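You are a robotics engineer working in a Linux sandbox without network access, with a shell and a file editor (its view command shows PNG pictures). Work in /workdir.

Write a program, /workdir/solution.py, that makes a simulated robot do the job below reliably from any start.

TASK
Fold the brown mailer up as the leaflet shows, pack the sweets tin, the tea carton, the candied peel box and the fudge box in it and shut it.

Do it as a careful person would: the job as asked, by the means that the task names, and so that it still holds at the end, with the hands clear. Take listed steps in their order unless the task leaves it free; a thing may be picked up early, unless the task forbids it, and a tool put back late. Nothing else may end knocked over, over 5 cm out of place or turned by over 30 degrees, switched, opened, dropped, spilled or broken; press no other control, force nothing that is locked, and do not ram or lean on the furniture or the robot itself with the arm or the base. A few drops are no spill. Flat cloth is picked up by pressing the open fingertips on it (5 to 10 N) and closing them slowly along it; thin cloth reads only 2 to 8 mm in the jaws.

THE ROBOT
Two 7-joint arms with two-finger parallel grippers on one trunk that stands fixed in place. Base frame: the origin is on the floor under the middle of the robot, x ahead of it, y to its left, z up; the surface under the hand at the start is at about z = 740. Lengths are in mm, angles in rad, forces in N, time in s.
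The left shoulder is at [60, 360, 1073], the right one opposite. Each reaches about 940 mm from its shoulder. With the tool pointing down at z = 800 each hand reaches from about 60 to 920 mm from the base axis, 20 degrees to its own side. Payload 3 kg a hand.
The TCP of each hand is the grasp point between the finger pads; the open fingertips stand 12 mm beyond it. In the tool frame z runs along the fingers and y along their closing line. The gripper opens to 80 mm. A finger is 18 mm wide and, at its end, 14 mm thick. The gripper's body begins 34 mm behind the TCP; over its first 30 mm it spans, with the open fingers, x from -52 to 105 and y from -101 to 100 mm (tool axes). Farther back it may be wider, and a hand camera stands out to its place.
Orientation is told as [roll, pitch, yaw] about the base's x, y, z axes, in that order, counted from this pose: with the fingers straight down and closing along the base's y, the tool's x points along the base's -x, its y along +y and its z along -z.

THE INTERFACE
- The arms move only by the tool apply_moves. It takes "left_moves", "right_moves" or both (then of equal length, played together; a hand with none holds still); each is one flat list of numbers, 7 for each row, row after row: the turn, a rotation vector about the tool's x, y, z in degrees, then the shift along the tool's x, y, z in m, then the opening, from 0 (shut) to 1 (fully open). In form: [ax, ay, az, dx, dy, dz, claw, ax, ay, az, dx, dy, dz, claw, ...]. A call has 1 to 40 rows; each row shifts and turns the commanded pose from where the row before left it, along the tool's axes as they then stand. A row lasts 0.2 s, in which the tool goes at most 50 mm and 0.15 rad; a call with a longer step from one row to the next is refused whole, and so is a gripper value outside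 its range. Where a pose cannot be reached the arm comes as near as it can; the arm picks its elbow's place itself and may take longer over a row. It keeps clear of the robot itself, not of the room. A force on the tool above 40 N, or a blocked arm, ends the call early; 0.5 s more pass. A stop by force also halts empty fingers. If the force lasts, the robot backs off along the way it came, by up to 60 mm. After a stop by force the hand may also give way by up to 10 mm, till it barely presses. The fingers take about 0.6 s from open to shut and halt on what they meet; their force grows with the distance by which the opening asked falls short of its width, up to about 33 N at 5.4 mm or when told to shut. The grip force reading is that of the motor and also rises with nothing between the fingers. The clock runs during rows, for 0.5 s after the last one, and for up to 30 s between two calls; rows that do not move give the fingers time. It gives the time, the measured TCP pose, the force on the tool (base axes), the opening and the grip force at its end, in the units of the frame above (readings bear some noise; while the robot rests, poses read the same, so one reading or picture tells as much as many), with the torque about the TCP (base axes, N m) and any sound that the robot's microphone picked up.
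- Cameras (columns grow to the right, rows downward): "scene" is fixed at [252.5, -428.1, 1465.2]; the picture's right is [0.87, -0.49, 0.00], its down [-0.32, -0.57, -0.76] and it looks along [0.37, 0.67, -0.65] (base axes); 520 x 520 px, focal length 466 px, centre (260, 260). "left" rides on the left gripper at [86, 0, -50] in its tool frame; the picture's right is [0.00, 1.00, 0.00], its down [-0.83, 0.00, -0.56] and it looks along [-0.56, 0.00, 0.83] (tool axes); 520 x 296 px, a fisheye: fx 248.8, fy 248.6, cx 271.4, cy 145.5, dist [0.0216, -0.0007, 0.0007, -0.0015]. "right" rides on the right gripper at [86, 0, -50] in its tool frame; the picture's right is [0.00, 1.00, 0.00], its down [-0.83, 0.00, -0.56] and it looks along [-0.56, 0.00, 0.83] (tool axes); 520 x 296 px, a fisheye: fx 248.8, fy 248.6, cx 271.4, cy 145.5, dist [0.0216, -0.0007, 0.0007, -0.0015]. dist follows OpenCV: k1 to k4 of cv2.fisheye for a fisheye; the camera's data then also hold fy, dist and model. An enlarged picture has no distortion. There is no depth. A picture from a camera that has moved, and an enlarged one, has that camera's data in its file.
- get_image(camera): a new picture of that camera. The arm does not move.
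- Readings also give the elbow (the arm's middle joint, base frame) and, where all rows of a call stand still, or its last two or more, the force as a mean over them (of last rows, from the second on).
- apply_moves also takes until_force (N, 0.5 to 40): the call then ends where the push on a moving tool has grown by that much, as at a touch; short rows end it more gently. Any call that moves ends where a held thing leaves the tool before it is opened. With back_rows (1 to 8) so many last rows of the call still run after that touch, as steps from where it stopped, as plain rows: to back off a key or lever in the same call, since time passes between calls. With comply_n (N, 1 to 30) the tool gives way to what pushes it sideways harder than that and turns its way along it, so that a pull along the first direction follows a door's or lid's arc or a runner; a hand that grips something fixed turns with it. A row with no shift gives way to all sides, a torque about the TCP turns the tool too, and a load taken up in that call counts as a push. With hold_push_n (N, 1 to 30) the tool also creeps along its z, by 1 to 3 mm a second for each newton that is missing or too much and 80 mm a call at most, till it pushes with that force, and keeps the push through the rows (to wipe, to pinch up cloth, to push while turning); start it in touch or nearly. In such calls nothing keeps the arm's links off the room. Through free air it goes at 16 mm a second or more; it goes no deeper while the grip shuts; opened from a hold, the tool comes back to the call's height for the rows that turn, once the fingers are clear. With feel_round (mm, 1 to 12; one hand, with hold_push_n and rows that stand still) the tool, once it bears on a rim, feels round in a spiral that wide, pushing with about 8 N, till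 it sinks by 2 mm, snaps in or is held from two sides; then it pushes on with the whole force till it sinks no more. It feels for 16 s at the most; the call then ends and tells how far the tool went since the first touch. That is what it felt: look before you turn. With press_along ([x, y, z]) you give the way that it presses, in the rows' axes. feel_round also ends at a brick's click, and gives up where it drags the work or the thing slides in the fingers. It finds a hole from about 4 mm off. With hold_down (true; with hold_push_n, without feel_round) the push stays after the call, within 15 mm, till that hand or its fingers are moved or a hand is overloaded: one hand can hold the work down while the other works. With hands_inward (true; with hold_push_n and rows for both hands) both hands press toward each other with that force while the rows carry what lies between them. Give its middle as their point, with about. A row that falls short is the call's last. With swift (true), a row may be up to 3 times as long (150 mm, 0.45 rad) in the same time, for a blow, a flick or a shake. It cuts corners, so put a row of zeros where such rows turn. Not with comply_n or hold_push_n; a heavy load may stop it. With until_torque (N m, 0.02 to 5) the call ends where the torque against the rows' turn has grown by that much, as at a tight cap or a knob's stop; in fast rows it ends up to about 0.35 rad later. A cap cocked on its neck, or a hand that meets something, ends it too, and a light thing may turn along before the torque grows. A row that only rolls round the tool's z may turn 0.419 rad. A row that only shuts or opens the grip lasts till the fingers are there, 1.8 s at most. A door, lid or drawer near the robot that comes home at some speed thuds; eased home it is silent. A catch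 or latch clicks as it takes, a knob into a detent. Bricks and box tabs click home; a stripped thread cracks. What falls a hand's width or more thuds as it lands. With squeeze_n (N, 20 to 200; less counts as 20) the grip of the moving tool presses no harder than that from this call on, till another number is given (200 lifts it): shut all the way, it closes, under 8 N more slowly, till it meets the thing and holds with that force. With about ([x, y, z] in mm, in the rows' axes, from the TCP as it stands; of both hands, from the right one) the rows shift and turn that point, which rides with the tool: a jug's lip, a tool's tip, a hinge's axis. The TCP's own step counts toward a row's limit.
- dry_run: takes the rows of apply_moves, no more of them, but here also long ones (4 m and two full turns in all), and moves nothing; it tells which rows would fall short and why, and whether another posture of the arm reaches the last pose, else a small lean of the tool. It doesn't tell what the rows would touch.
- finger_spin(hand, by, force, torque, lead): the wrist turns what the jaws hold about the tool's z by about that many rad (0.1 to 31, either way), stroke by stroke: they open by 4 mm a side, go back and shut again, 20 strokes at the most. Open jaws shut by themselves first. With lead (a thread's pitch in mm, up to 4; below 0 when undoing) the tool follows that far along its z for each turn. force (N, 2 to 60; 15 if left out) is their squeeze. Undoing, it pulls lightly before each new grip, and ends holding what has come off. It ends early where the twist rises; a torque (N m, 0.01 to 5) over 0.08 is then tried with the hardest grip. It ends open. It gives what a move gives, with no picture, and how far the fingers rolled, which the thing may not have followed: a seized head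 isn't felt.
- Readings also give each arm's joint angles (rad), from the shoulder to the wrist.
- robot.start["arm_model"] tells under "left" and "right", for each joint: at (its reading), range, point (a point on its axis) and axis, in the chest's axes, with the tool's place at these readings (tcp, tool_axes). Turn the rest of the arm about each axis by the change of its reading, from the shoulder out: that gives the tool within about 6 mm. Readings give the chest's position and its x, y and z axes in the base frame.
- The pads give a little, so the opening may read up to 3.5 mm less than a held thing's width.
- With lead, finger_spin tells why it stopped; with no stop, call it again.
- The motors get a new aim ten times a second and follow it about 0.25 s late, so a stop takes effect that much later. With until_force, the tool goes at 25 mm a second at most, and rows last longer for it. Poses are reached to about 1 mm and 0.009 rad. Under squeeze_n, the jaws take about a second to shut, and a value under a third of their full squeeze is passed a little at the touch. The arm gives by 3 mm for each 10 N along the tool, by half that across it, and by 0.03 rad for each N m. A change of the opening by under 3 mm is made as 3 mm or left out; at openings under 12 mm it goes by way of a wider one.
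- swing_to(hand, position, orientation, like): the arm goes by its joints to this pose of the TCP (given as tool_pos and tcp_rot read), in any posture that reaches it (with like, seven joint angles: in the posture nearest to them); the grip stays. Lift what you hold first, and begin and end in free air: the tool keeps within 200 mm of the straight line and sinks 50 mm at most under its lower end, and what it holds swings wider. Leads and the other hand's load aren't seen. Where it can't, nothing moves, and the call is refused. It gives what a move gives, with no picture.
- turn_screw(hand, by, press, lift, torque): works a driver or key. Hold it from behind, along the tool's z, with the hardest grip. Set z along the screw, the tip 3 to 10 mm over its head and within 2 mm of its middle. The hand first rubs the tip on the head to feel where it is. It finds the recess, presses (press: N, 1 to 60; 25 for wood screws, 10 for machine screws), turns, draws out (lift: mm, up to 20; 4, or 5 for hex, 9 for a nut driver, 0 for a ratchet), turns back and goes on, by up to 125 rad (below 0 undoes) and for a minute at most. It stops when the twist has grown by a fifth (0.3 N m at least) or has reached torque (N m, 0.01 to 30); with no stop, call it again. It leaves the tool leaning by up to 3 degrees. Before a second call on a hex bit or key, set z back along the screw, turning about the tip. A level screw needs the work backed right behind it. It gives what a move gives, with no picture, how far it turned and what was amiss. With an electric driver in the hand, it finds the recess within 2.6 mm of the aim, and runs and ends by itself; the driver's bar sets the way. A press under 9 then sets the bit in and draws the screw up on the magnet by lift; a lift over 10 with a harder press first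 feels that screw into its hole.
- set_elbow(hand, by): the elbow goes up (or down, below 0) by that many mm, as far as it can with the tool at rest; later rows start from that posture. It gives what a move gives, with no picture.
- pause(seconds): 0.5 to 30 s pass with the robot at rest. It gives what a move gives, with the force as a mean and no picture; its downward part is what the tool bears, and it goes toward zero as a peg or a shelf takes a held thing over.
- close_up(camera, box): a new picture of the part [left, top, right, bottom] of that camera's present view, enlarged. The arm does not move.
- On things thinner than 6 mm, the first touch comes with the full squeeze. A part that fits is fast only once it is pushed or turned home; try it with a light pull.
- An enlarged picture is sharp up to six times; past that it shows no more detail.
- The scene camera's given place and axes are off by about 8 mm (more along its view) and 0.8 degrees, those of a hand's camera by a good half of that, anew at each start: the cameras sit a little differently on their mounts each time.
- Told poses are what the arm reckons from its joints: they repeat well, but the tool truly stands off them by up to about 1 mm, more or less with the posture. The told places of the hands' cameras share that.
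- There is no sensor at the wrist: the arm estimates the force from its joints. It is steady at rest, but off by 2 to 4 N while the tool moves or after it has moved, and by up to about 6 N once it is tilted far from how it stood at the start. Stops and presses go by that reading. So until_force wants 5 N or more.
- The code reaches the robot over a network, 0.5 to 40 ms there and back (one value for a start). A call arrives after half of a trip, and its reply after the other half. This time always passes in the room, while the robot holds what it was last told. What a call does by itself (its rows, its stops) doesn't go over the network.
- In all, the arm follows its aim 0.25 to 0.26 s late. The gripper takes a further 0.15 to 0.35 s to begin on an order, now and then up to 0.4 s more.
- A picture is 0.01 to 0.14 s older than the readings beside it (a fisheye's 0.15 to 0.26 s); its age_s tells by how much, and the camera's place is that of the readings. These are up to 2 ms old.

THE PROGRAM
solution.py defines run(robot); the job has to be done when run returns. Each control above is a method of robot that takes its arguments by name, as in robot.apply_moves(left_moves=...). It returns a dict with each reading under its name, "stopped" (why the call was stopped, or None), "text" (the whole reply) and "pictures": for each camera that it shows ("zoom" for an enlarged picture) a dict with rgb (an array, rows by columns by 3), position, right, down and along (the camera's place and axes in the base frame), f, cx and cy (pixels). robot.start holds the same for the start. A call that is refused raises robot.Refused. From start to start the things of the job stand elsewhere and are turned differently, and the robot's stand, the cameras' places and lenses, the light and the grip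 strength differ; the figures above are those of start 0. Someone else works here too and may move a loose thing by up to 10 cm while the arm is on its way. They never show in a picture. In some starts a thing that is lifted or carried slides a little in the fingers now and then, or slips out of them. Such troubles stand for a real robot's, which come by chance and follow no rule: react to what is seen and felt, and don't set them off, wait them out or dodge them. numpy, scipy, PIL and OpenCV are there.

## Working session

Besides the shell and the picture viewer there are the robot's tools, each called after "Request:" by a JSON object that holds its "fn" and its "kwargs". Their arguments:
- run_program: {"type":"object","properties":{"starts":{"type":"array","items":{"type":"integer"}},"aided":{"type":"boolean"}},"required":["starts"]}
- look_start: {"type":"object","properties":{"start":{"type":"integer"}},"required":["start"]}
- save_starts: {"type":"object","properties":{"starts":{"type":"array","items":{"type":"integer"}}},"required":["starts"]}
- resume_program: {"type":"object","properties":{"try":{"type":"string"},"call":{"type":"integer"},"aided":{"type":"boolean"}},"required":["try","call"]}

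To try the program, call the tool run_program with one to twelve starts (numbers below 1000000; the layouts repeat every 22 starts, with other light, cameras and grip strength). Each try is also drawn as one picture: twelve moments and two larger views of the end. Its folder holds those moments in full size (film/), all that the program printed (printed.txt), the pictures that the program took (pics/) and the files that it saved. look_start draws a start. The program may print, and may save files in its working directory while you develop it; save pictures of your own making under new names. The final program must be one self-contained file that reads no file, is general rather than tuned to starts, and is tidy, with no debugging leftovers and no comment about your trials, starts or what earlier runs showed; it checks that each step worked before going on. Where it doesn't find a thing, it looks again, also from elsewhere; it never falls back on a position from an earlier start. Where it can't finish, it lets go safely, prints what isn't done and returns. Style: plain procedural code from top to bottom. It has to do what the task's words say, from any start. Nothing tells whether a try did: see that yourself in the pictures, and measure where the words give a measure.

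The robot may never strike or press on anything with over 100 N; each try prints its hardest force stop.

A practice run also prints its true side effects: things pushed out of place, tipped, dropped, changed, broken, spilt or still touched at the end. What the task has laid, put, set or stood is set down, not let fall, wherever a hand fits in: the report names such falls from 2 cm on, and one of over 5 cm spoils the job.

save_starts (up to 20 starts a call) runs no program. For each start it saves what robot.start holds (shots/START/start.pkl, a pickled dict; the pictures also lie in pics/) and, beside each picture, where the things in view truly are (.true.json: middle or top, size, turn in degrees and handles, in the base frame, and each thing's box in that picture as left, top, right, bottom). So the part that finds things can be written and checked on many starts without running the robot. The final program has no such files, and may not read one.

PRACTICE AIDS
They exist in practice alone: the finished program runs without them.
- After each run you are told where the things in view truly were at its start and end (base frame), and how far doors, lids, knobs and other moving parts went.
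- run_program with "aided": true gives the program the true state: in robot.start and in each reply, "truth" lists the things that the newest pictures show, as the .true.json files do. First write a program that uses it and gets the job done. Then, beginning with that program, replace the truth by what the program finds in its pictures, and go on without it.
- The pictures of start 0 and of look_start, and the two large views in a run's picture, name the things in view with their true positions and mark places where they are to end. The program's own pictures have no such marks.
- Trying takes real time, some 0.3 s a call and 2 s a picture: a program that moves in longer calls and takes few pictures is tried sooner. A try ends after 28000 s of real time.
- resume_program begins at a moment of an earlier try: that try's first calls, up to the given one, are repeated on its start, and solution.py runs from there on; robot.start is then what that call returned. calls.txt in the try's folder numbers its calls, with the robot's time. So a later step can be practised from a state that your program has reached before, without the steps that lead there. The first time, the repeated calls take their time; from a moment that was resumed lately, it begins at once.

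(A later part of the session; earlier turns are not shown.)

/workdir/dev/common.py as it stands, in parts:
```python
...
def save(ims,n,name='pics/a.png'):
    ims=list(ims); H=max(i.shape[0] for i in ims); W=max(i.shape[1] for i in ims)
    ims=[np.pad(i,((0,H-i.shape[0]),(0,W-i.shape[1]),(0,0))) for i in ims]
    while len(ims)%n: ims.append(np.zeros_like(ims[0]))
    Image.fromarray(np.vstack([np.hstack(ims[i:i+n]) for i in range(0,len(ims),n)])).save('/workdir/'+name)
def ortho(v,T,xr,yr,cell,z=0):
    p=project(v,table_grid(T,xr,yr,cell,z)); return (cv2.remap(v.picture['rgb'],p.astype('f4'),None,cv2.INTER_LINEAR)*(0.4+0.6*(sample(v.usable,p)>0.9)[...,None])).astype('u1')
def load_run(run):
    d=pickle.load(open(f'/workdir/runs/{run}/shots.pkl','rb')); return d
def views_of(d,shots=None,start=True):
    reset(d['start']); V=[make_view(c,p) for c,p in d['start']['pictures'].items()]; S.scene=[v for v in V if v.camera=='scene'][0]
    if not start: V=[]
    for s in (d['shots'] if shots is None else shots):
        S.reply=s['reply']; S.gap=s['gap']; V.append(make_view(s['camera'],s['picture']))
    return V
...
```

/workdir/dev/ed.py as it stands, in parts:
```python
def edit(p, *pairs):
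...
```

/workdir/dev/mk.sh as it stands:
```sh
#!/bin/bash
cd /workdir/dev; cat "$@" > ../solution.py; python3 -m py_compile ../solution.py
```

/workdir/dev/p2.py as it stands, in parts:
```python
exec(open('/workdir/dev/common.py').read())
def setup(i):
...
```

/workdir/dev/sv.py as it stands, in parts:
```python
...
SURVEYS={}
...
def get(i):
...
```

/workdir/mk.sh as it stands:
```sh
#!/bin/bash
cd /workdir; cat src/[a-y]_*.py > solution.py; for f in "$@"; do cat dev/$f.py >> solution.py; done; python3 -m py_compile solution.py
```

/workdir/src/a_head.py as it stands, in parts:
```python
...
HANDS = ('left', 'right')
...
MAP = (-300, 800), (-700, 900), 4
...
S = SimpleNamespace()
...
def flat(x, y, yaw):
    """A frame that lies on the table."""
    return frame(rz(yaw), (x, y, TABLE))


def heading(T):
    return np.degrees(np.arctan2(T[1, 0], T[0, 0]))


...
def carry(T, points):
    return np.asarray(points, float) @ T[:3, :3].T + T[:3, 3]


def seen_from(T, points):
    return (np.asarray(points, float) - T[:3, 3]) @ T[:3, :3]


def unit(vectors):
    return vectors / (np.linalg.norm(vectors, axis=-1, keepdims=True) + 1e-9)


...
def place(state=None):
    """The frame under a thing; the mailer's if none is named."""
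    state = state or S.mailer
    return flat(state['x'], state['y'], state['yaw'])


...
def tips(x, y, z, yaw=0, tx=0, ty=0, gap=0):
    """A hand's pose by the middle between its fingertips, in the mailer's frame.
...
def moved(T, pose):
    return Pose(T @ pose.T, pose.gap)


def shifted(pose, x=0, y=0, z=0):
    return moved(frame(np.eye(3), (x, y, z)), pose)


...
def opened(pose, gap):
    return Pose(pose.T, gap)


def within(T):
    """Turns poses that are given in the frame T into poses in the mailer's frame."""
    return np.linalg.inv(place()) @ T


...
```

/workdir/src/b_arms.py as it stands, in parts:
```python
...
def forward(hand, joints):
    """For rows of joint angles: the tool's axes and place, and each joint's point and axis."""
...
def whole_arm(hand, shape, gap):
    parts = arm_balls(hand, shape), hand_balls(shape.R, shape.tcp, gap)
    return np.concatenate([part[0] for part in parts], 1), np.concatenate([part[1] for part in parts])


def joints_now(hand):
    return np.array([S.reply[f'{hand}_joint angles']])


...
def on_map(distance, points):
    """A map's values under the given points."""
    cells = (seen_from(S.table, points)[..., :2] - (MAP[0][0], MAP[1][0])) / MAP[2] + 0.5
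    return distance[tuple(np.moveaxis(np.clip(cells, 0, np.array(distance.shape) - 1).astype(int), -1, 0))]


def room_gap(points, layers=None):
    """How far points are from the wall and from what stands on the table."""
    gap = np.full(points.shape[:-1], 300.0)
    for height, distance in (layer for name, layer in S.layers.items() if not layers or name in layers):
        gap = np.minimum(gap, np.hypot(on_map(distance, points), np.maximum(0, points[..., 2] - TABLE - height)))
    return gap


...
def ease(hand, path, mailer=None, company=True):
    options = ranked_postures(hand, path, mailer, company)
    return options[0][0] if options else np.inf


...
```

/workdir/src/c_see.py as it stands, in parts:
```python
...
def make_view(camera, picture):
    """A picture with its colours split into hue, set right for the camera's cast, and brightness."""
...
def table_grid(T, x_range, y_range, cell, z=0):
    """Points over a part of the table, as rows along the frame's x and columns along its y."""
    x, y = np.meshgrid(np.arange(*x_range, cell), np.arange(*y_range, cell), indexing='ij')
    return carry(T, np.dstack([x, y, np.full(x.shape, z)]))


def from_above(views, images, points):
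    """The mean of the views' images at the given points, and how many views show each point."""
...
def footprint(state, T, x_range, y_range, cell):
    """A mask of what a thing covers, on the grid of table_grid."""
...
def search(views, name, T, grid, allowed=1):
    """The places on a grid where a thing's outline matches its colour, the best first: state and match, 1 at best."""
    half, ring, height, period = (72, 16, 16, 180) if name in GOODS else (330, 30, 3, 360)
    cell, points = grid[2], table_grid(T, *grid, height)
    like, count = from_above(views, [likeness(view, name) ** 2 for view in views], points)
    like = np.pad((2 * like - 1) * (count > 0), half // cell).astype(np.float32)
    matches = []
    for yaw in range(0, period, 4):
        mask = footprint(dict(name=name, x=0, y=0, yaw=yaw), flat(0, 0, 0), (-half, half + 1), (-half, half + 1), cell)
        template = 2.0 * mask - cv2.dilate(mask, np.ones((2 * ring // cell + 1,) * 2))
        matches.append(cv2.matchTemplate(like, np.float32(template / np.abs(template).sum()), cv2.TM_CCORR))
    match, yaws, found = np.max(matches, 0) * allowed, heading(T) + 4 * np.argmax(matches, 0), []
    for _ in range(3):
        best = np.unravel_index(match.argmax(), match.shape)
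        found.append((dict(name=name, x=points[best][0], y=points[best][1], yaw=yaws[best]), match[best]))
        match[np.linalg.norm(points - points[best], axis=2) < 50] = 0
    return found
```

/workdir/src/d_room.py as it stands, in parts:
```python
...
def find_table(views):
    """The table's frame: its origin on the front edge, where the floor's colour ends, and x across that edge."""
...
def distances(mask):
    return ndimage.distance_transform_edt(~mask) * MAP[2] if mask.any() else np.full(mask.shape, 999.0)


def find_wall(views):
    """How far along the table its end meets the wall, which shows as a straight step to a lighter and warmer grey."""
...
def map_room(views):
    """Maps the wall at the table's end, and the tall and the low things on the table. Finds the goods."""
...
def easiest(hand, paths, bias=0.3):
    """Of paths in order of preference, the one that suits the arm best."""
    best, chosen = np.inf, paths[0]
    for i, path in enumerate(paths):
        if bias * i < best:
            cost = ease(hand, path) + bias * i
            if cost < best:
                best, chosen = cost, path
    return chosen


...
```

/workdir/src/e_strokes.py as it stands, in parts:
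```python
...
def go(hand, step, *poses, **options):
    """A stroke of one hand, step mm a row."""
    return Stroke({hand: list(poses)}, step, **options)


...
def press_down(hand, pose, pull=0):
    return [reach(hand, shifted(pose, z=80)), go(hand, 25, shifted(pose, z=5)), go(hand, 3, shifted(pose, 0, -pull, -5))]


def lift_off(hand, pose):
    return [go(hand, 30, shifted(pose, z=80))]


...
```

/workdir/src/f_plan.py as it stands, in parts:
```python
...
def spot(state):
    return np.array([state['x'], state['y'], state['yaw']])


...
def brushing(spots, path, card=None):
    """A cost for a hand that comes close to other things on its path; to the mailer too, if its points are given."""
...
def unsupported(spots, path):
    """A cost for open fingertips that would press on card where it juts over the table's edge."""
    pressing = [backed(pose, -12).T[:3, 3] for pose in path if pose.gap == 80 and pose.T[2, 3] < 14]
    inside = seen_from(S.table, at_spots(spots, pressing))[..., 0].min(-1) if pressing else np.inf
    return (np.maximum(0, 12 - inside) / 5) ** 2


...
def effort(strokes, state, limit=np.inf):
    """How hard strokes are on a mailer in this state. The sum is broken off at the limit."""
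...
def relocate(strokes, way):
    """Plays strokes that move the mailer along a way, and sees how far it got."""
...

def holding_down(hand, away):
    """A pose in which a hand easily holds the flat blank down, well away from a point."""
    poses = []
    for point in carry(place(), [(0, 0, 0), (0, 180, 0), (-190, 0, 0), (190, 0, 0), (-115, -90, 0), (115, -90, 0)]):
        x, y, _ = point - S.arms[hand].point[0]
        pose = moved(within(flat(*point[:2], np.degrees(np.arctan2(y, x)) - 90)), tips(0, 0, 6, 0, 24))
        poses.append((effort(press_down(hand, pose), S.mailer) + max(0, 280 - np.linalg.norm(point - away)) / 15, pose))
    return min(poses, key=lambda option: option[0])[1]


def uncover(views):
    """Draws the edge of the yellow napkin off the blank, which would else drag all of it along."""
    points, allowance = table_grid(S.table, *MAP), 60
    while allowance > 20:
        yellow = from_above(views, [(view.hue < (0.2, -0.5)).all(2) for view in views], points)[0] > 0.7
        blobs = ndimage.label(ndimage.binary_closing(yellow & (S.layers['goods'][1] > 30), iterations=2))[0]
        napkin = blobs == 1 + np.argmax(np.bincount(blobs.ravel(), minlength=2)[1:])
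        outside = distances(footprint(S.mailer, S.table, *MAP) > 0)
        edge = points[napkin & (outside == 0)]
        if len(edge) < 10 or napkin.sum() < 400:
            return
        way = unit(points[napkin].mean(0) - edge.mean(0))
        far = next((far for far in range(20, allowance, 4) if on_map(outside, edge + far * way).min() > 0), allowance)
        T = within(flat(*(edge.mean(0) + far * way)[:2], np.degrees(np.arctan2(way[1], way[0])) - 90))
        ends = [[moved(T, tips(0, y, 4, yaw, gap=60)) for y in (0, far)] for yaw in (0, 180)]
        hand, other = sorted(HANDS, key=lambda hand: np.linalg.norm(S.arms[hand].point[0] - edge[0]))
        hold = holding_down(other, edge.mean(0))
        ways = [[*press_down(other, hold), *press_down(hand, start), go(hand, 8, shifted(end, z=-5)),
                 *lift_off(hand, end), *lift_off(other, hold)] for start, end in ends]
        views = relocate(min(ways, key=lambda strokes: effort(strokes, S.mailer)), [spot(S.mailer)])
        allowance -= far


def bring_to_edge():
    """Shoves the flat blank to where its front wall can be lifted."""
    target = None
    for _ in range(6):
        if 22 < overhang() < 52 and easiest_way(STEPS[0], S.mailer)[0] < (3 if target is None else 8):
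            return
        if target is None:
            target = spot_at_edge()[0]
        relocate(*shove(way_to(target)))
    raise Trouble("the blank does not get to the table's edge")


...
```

View /workdir/runs/091_start13/film.png

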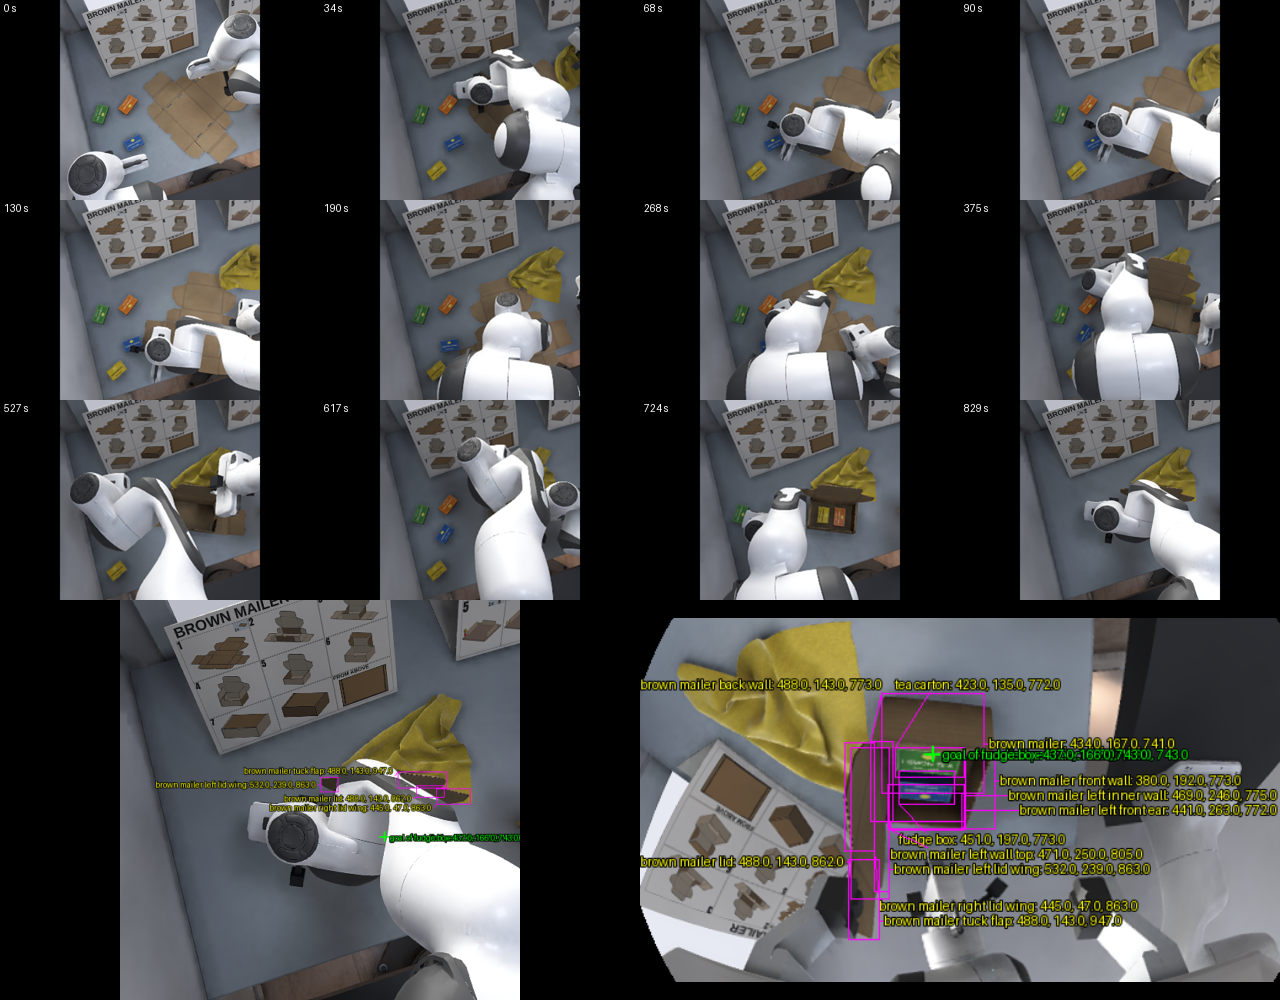

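```bash
cd /workdir && cat > dev/v12.py <<'EOF'
exec(open('/workdir/dev/common.py').read())
run=sys.argv[1]; cx,cy=map(float,sys.argv[2:4]); ns=list(map(int,sys.argv[4:]))
d=load_run(run); ims=[]; views_of(d,[])
for s in d['shots']:
    if s['n'] in ns:
        S.reply=s['reply']; S.gap=s['gap']; v=make_view(s['camera'],s['picture']); S.mounts=d['shots'][8]['mounts']
        im=ortho(v,flat(cx,cy,180),(-150,150),(-150,150),1,3).copy(); cv2.putText(im,f"{s['n']} {s['camera']}",(5,15),0,0.5,(255,255,255),1); ims.append(im)
save(ims,4)
print([(s['n'],s['camera'][0]) for s in d['shots'][:32]])
EOF
python3 dev/v12.py 091_start13 560 -80 10 11 15 16 31 32 33 52 53 54 75 76 98 99 119 120
```

```text
[(4, 'l'), (5, 'r'), (9, 'l'), (10, 'r'), (11, 's'), (15, 'l'), (16, 'r'), (31, 'l'), (32, 'r'), (33, 's'), (39, 'l'), (40, 'r'), (52, 'l'), (53, 'r'), (54, 's'), (60, 'l'), (61, 'r'), (74, 'l'), (75, 'r'), (76, 's'), (83, 'l'), (84, 'r'), (97, 'l'), (98, 'r'), (99, 's'), (105, 'l'), (106, 'r'), (118, 'l'), (119, 'r'), (120, 's'), (123, 'l'), (124, 'r')]
```

View /workdir/pics/a.png

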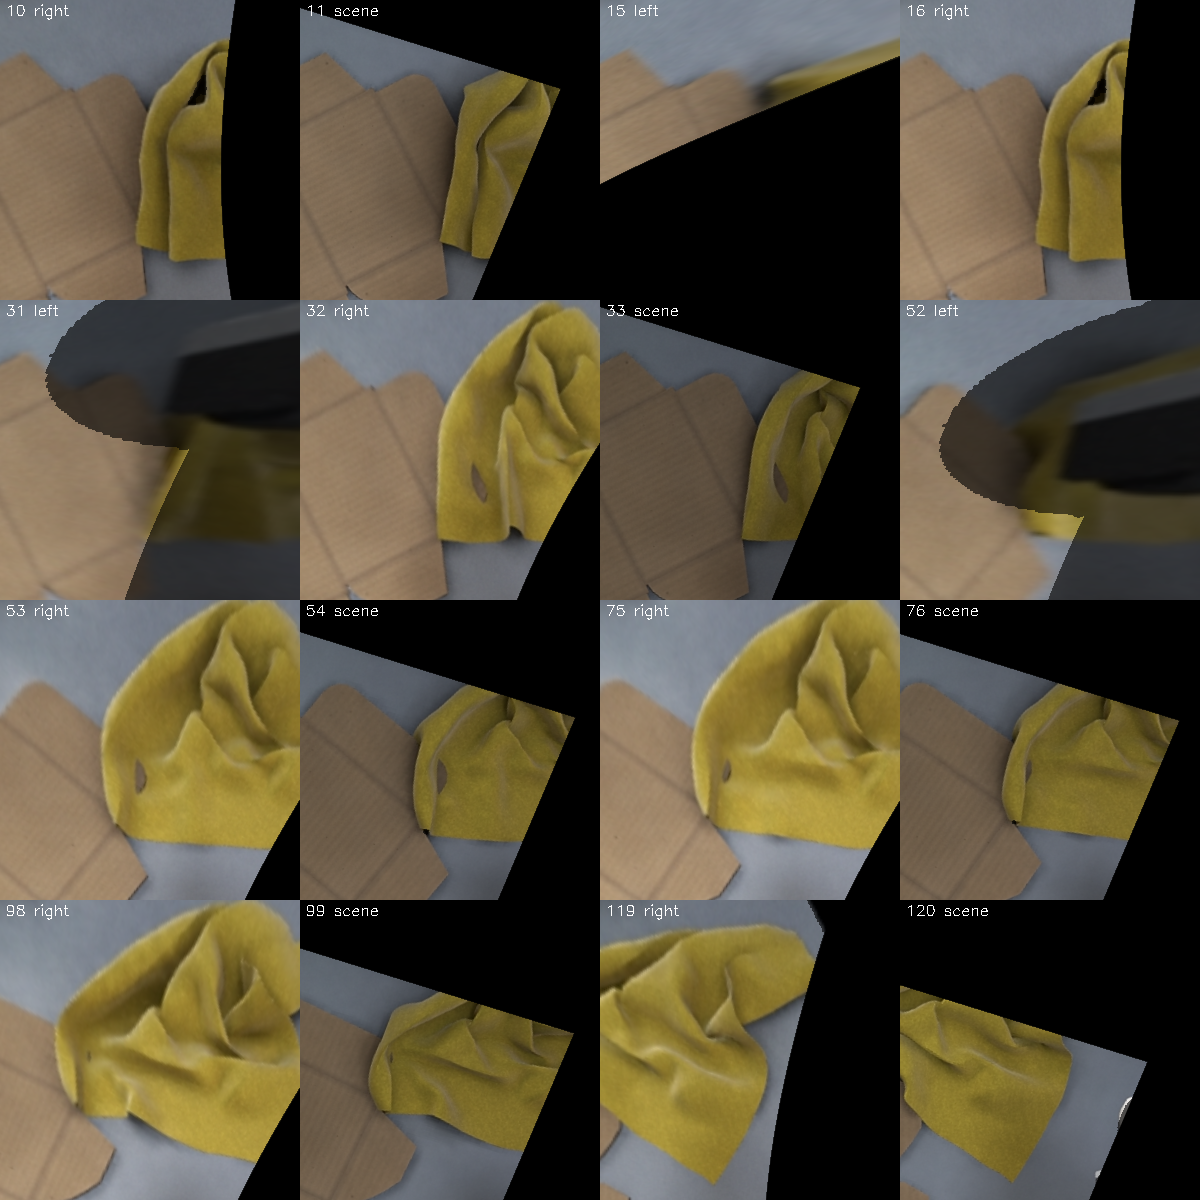

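```bash
cd /workdir && python3 - <<'EOF'
import sys
sys.path.insert(0,'dev')
from ed import edit
edit('src/f_plan.py',
 (("def holding_down(", "def bring_to_edge"), '''def holding_down(hand, away):
    """A pose in which a hand easily holds the flat blank down, well away from a point."""
    poses = []
    for point in carry(place(), [(0, 0, 0), (0, 150, 0), (-150, 0, 0), (150, 0, 0), (-70, -70, 0), (70, -70, 0)]):
        x, y, _ = point - S.arms[hand].point[0]
        pose = moved(within(flat(*point[:2], np.degrees(np.arctan2(y, x)) - 90)), tips(0, 0, 6, 0, 24, gap=80))
        poses.append((effort(press_down(hand, pose), S.mailer) + max(0, 260 - np.linalg.norm(point - away)) / 15, pose))
    return min(poses, key=lambda option: option[0])[1]


def napkin_strokes(hand, start, pull):
    """Pinches cloth up and draws it along the table."""
    end = shifted(start, *pull[:2], 8)
    return [*press_down(hand, start), go(hand, 30, *(opened(shifted(start, z=-5), gap) for gap in range(63, -1, -7))),
            go(hand, 4, *[opened(shifted(start, z=-5), 0)] * 3, opened(shifted(start, z=8), 0)),
            go(hand, 8, opened(end, 0), *[end] * 4), *lift_off(hand, end)]


def uncover(views):
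    """Draws the edge of the yellow napkin off the blank, which would else drag all of it along."""
    points = table_grid(S.table, *MAP)
    for _ in range(2):
        yellow = from_above(views, [(view.hue < (0.2, -0.5)).all(2) for view in views], points)[0] > 0.7
        blobs = ndimage.label(ndimage.binary_closing(yellow & (S.layers['goods'][1] > 30), iterations=2))[0]
        napkin = blobs == 1 + np.argmax(np.bincount(blobs.ravel(), minlength=2)[1:])
        outside = distances(footprint(S.mailer, S.table, *MAP) > 0)
        edge = points[napkin & (outside == 0)]
        if len(edge) < 10 or napkin.sum() < 400:
            return
        line = edge.mean(0) + np.arange(0, 61, 4)[:, None] * unit(points[napkin].mean(0) - edge.mean(0))
        first = np.argmax(np.minimum(on_map(outside, line), 10))
        pull = (line[1] - line[0]) @ place()[:3, :3] * (first + 10)
        T = within(flat(*line[first, :2], np.degrees(np.arctan2(*(line[1] - line[0])[1::-1])) - 90))
        hand, other = sorted(HANDS, key=lambda hand: np.linalg.norm(S.arms[hand].point[0] - line[0]))
        ways = [napkin_strokes(hand, moved(T, tips(0, 0, 3, yaw, gap=70)), pull) for yaw in (0, 180)]
        hold = holding_down(other, line[0])
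        views = relocate([*press_down(other, hold), *min(ways, key=lambda strokes: effort(strokes, S.mailer)),
                          *lift_off(other, hold)], [spot(S.mailer)])


'''),
 ("pose.T[2, 3] < 14]", "pose.T[2, 3] < 20]"))
edit('src/d_room.py',
 ("            cost = ease(hand, path) + bias * i\n", "            cost = ease(hand, path) + brushing(spot(S.mailer), path) + bias * i\n"))
EOF
grep -n "easiest(" src/*.py; cat dev/p7.py | head -30
cat > dev/p9.py <<'EOF'
exec(open('/workdir/dev/sv.py').read())
from numpy import array
# gap to the wall in the survey's own moves, and what the start pictures alone tell of table and wall
for i in sorted(SURVEYS):
    V=get(i); map_room(V); prev={h:joints_now(h) for h in HANDS}; prev={h:np.array([S.d['start'][h+'_joint angles']]) for h in HANDS}; g=[]
    for l in open(f'/workdir/runs/{SURVEYS[i]}/log.txt'):
        n,name,r=l.split(' ',2)
        if name=='close_up': break
        if name=='get_image': continue
        r=eval(r,{'array':array,'np':np}); q=np.array([r['left_joint angles']])
        m,ra=whole_arm('left',forward('left',np.linspace(prev['left'][0],q[0],10)),80); prev['left']=q
        g.append(int((room_gap(m,['wall'])-ra).min()))
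    T=S.table; w=find_wall(V); S.table=find_table(V[:3]); w3=find_wall(V[:3])
    print(i,g,'wall',w,'start only',round(seen_from(T,carry(S.table,(200,w3,0)))[1]),round(heading(S.table)-heading(T),1))
EOF
python3 dev/p9.py
```

```text
src/d_room.py:100:def easiest(hand, paths, bias=0.3):
src/d_room.py:118:        stage(hand, easiest(hand, paths, 0.5))
import sys; args=sys.argv[1:]; sys.argv=sys.argv[:1]; __name__='x'
exec(open('/workdir/dev/p2.py').read())
class Done(Exception): pass
def relocate(strokes,way):
    for s in strokes:
        for h,p in s.paths.items(): print('  ',h,s.step,[ (place()@q.T)[:3,3].round() for q in p])
    print(effort(strokes,S.mailer)); raise Done
for i in map(int,args):
    V=setup(i); print(i)
    try: uncover(V)
    except Done: pass
    if i==16:
        tgt=spot_at_edge()[0]
        for k in range(3):
            st,way=shove(way_to(tgt)); print(way[-1],{h:(place()@p[-1].T)[:2,3].round() for h,p in st[4].paths.items()},effort(st,S.mailer)); S.mailer=put(S.mailer,way[-1])
            if np.allclose(way[-1],tgt): break
0 [-3, -3, 132, 100, 100, 100] wall 548 start only 548 0.0
1 [32, 32, 72, 72, 72, 72] wall 552 start only 506 17.5
2 [9, 9, 164, 164, 136, 136] wall 604 start only 604 0.0
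3 [145, 145, 145, 197, 197, 148, 148, 148] wall 696 start only 691 3.0
4 [49, 53, 156, 136, 136, 136] wall 592 start only 589 0.5
6 [29, 29, 29, 120, 120, 120, 112, 112] wall 600 start only 600 -0.5
7 [33, 33, 88, 88, 76, 76] wall 548 start only 549 0.5
11 [9, 9, 9, 161, 161, 124, 124, 124] wall 552 start only 544 10.0
12 [109, 109, 109, 168, 168, 168, 156, 156] wall 596 start only 598 -0.5
13 [13, 13, 80, 80, 56, 56] wall 600 start only 600 0.0
16 [5, 5, 224, 224, 212, 212] wall 644 start only 650 1.5
19 [21, 21, 160, 160, 144, 144] wall 600 start only 600 0.0
```

```bash
cd /workdir && cat > dev/p7.py <<'EOF'
exec(open('/workdir/dev/sv.py').read())
class Done(Exception): pass
def relocate(strokes,way):
    for s in strokes:
        for h,p in s.paths.items(): print('  ',h[0],s.step,(place()@p[-1].T)[:3,3].round(),p[-1].gap,end=';')
    print('\n',effort(strokes,S.mailer)); raise Done
for i in map(int,sys.argv[1:]):
    V=get(i); map_room(V); print(i)
    try: uncover(V)
    except Done: pass
EOF
python3 dev/p7.py 13 16 19 0; ./mk.sh tail0; (timeout 500 python3 dev/fake.py 0 > /tmp/f13.txt 2>&1 &  timeout 500 python3 dev/fake.py 6 > /tmp/f16.txt 2>&1; wait); cat /tmp/f13.txt /tmp/f16.txt
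```

```text
13
   l None [571. 240. 837.] 80;   l 25 [571. 240. 762.] 80;   l 3 [571. 240. 752.] 80;   r None [ 536. -129.  835.] 70;   r 25 [ 536. -129.  760.] 70;   r 3 [ 536. -129.  750.] 70;   r 30 [ 536. -129.  750.] 0;   r 4 [ 536. -129.  763.] 0;   r 8 [ 569. -197.  763.] 70;   r 30 [ 569. -197.  843.] 70;   l 30 [571. 240. 837.] 80;
 6.275594134121357
16
   l None [ 502. -294.  837.] 80;   l 25 [ 502. -294.  762.] 80;   l 3 [ 502. -294.  752.] 80;   r None [ 518. -600.  835.] 70;   r 25 [ 518. -600.  760.] 70;   r 3 [ 518. -600.  750.] 70;   r 30 [ 518. -600.  750.] 0;   r 4 [ 518. -600.  763.] 0;   r 8 [ 489. -662.  763.] 70;   r 30 [ 489. -662.  843.] 70;   l 30 [ 502. -294.  837.] 80;
 6.251532104888667
19
   l None [599. 259. 837.] 80;   l 25 [599. 259. 762.] 80;   l 3 [599. 259. 752.] 80;   r None [ 696. -102.  835.] 70;   r 25 [ 696. -102.  760.] 70;   r 3 [ 696. -102.  750.] 70;   r 30 [ 696. -102.  750.] 0;   r 4 [ 696. -102.  763.] 0;   r 8 [ 705. -161.  763.] 70;   r 30 [ 705. -161.  843.] 70;   l 30 [599. 259. 837.] 80;
 6.25
0
START 0 0:[407, 96, 270]arms=10; 1:arms=18; 2:; 3:[507, 96, 254]; 4:arms=26; 5:; 6:; 7: put fud l put tea l put swe l put can lwall=13; 8:arms=19 wall=20; 9:; 10:; 11:arms=27; calls 313 clock 580 cpu 28
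START 6 0:[359, 143, 274]arms=16; 1:arms=21; 2:; 3:[479, 143, 250]; 4:; 5:; 6:; 7: put swe l put can l put tea l draw fud l [652, 451] put fud l; 8:arms=15 tall=14; 9:; 10:; 11:arms=29 tall=13; calls 322 clock 601 cpu 31
```

```bash
cd /workdir && sed -i 's/heading(T) + 4 \* np.argmax(matches, 0), \[\]/wrap(heading(T) + 4 * np.argmax(matches, 0)), []/' src/c_see.py && grep -n "np.argmax(matches" src/c_see.py && ./mk.sh tail0
```

```text
235:    match, yaws, found = np.max(matches, 0) * allowed, wrap(heading(T) + 4 * np.argmax(matches, 0)), []
```

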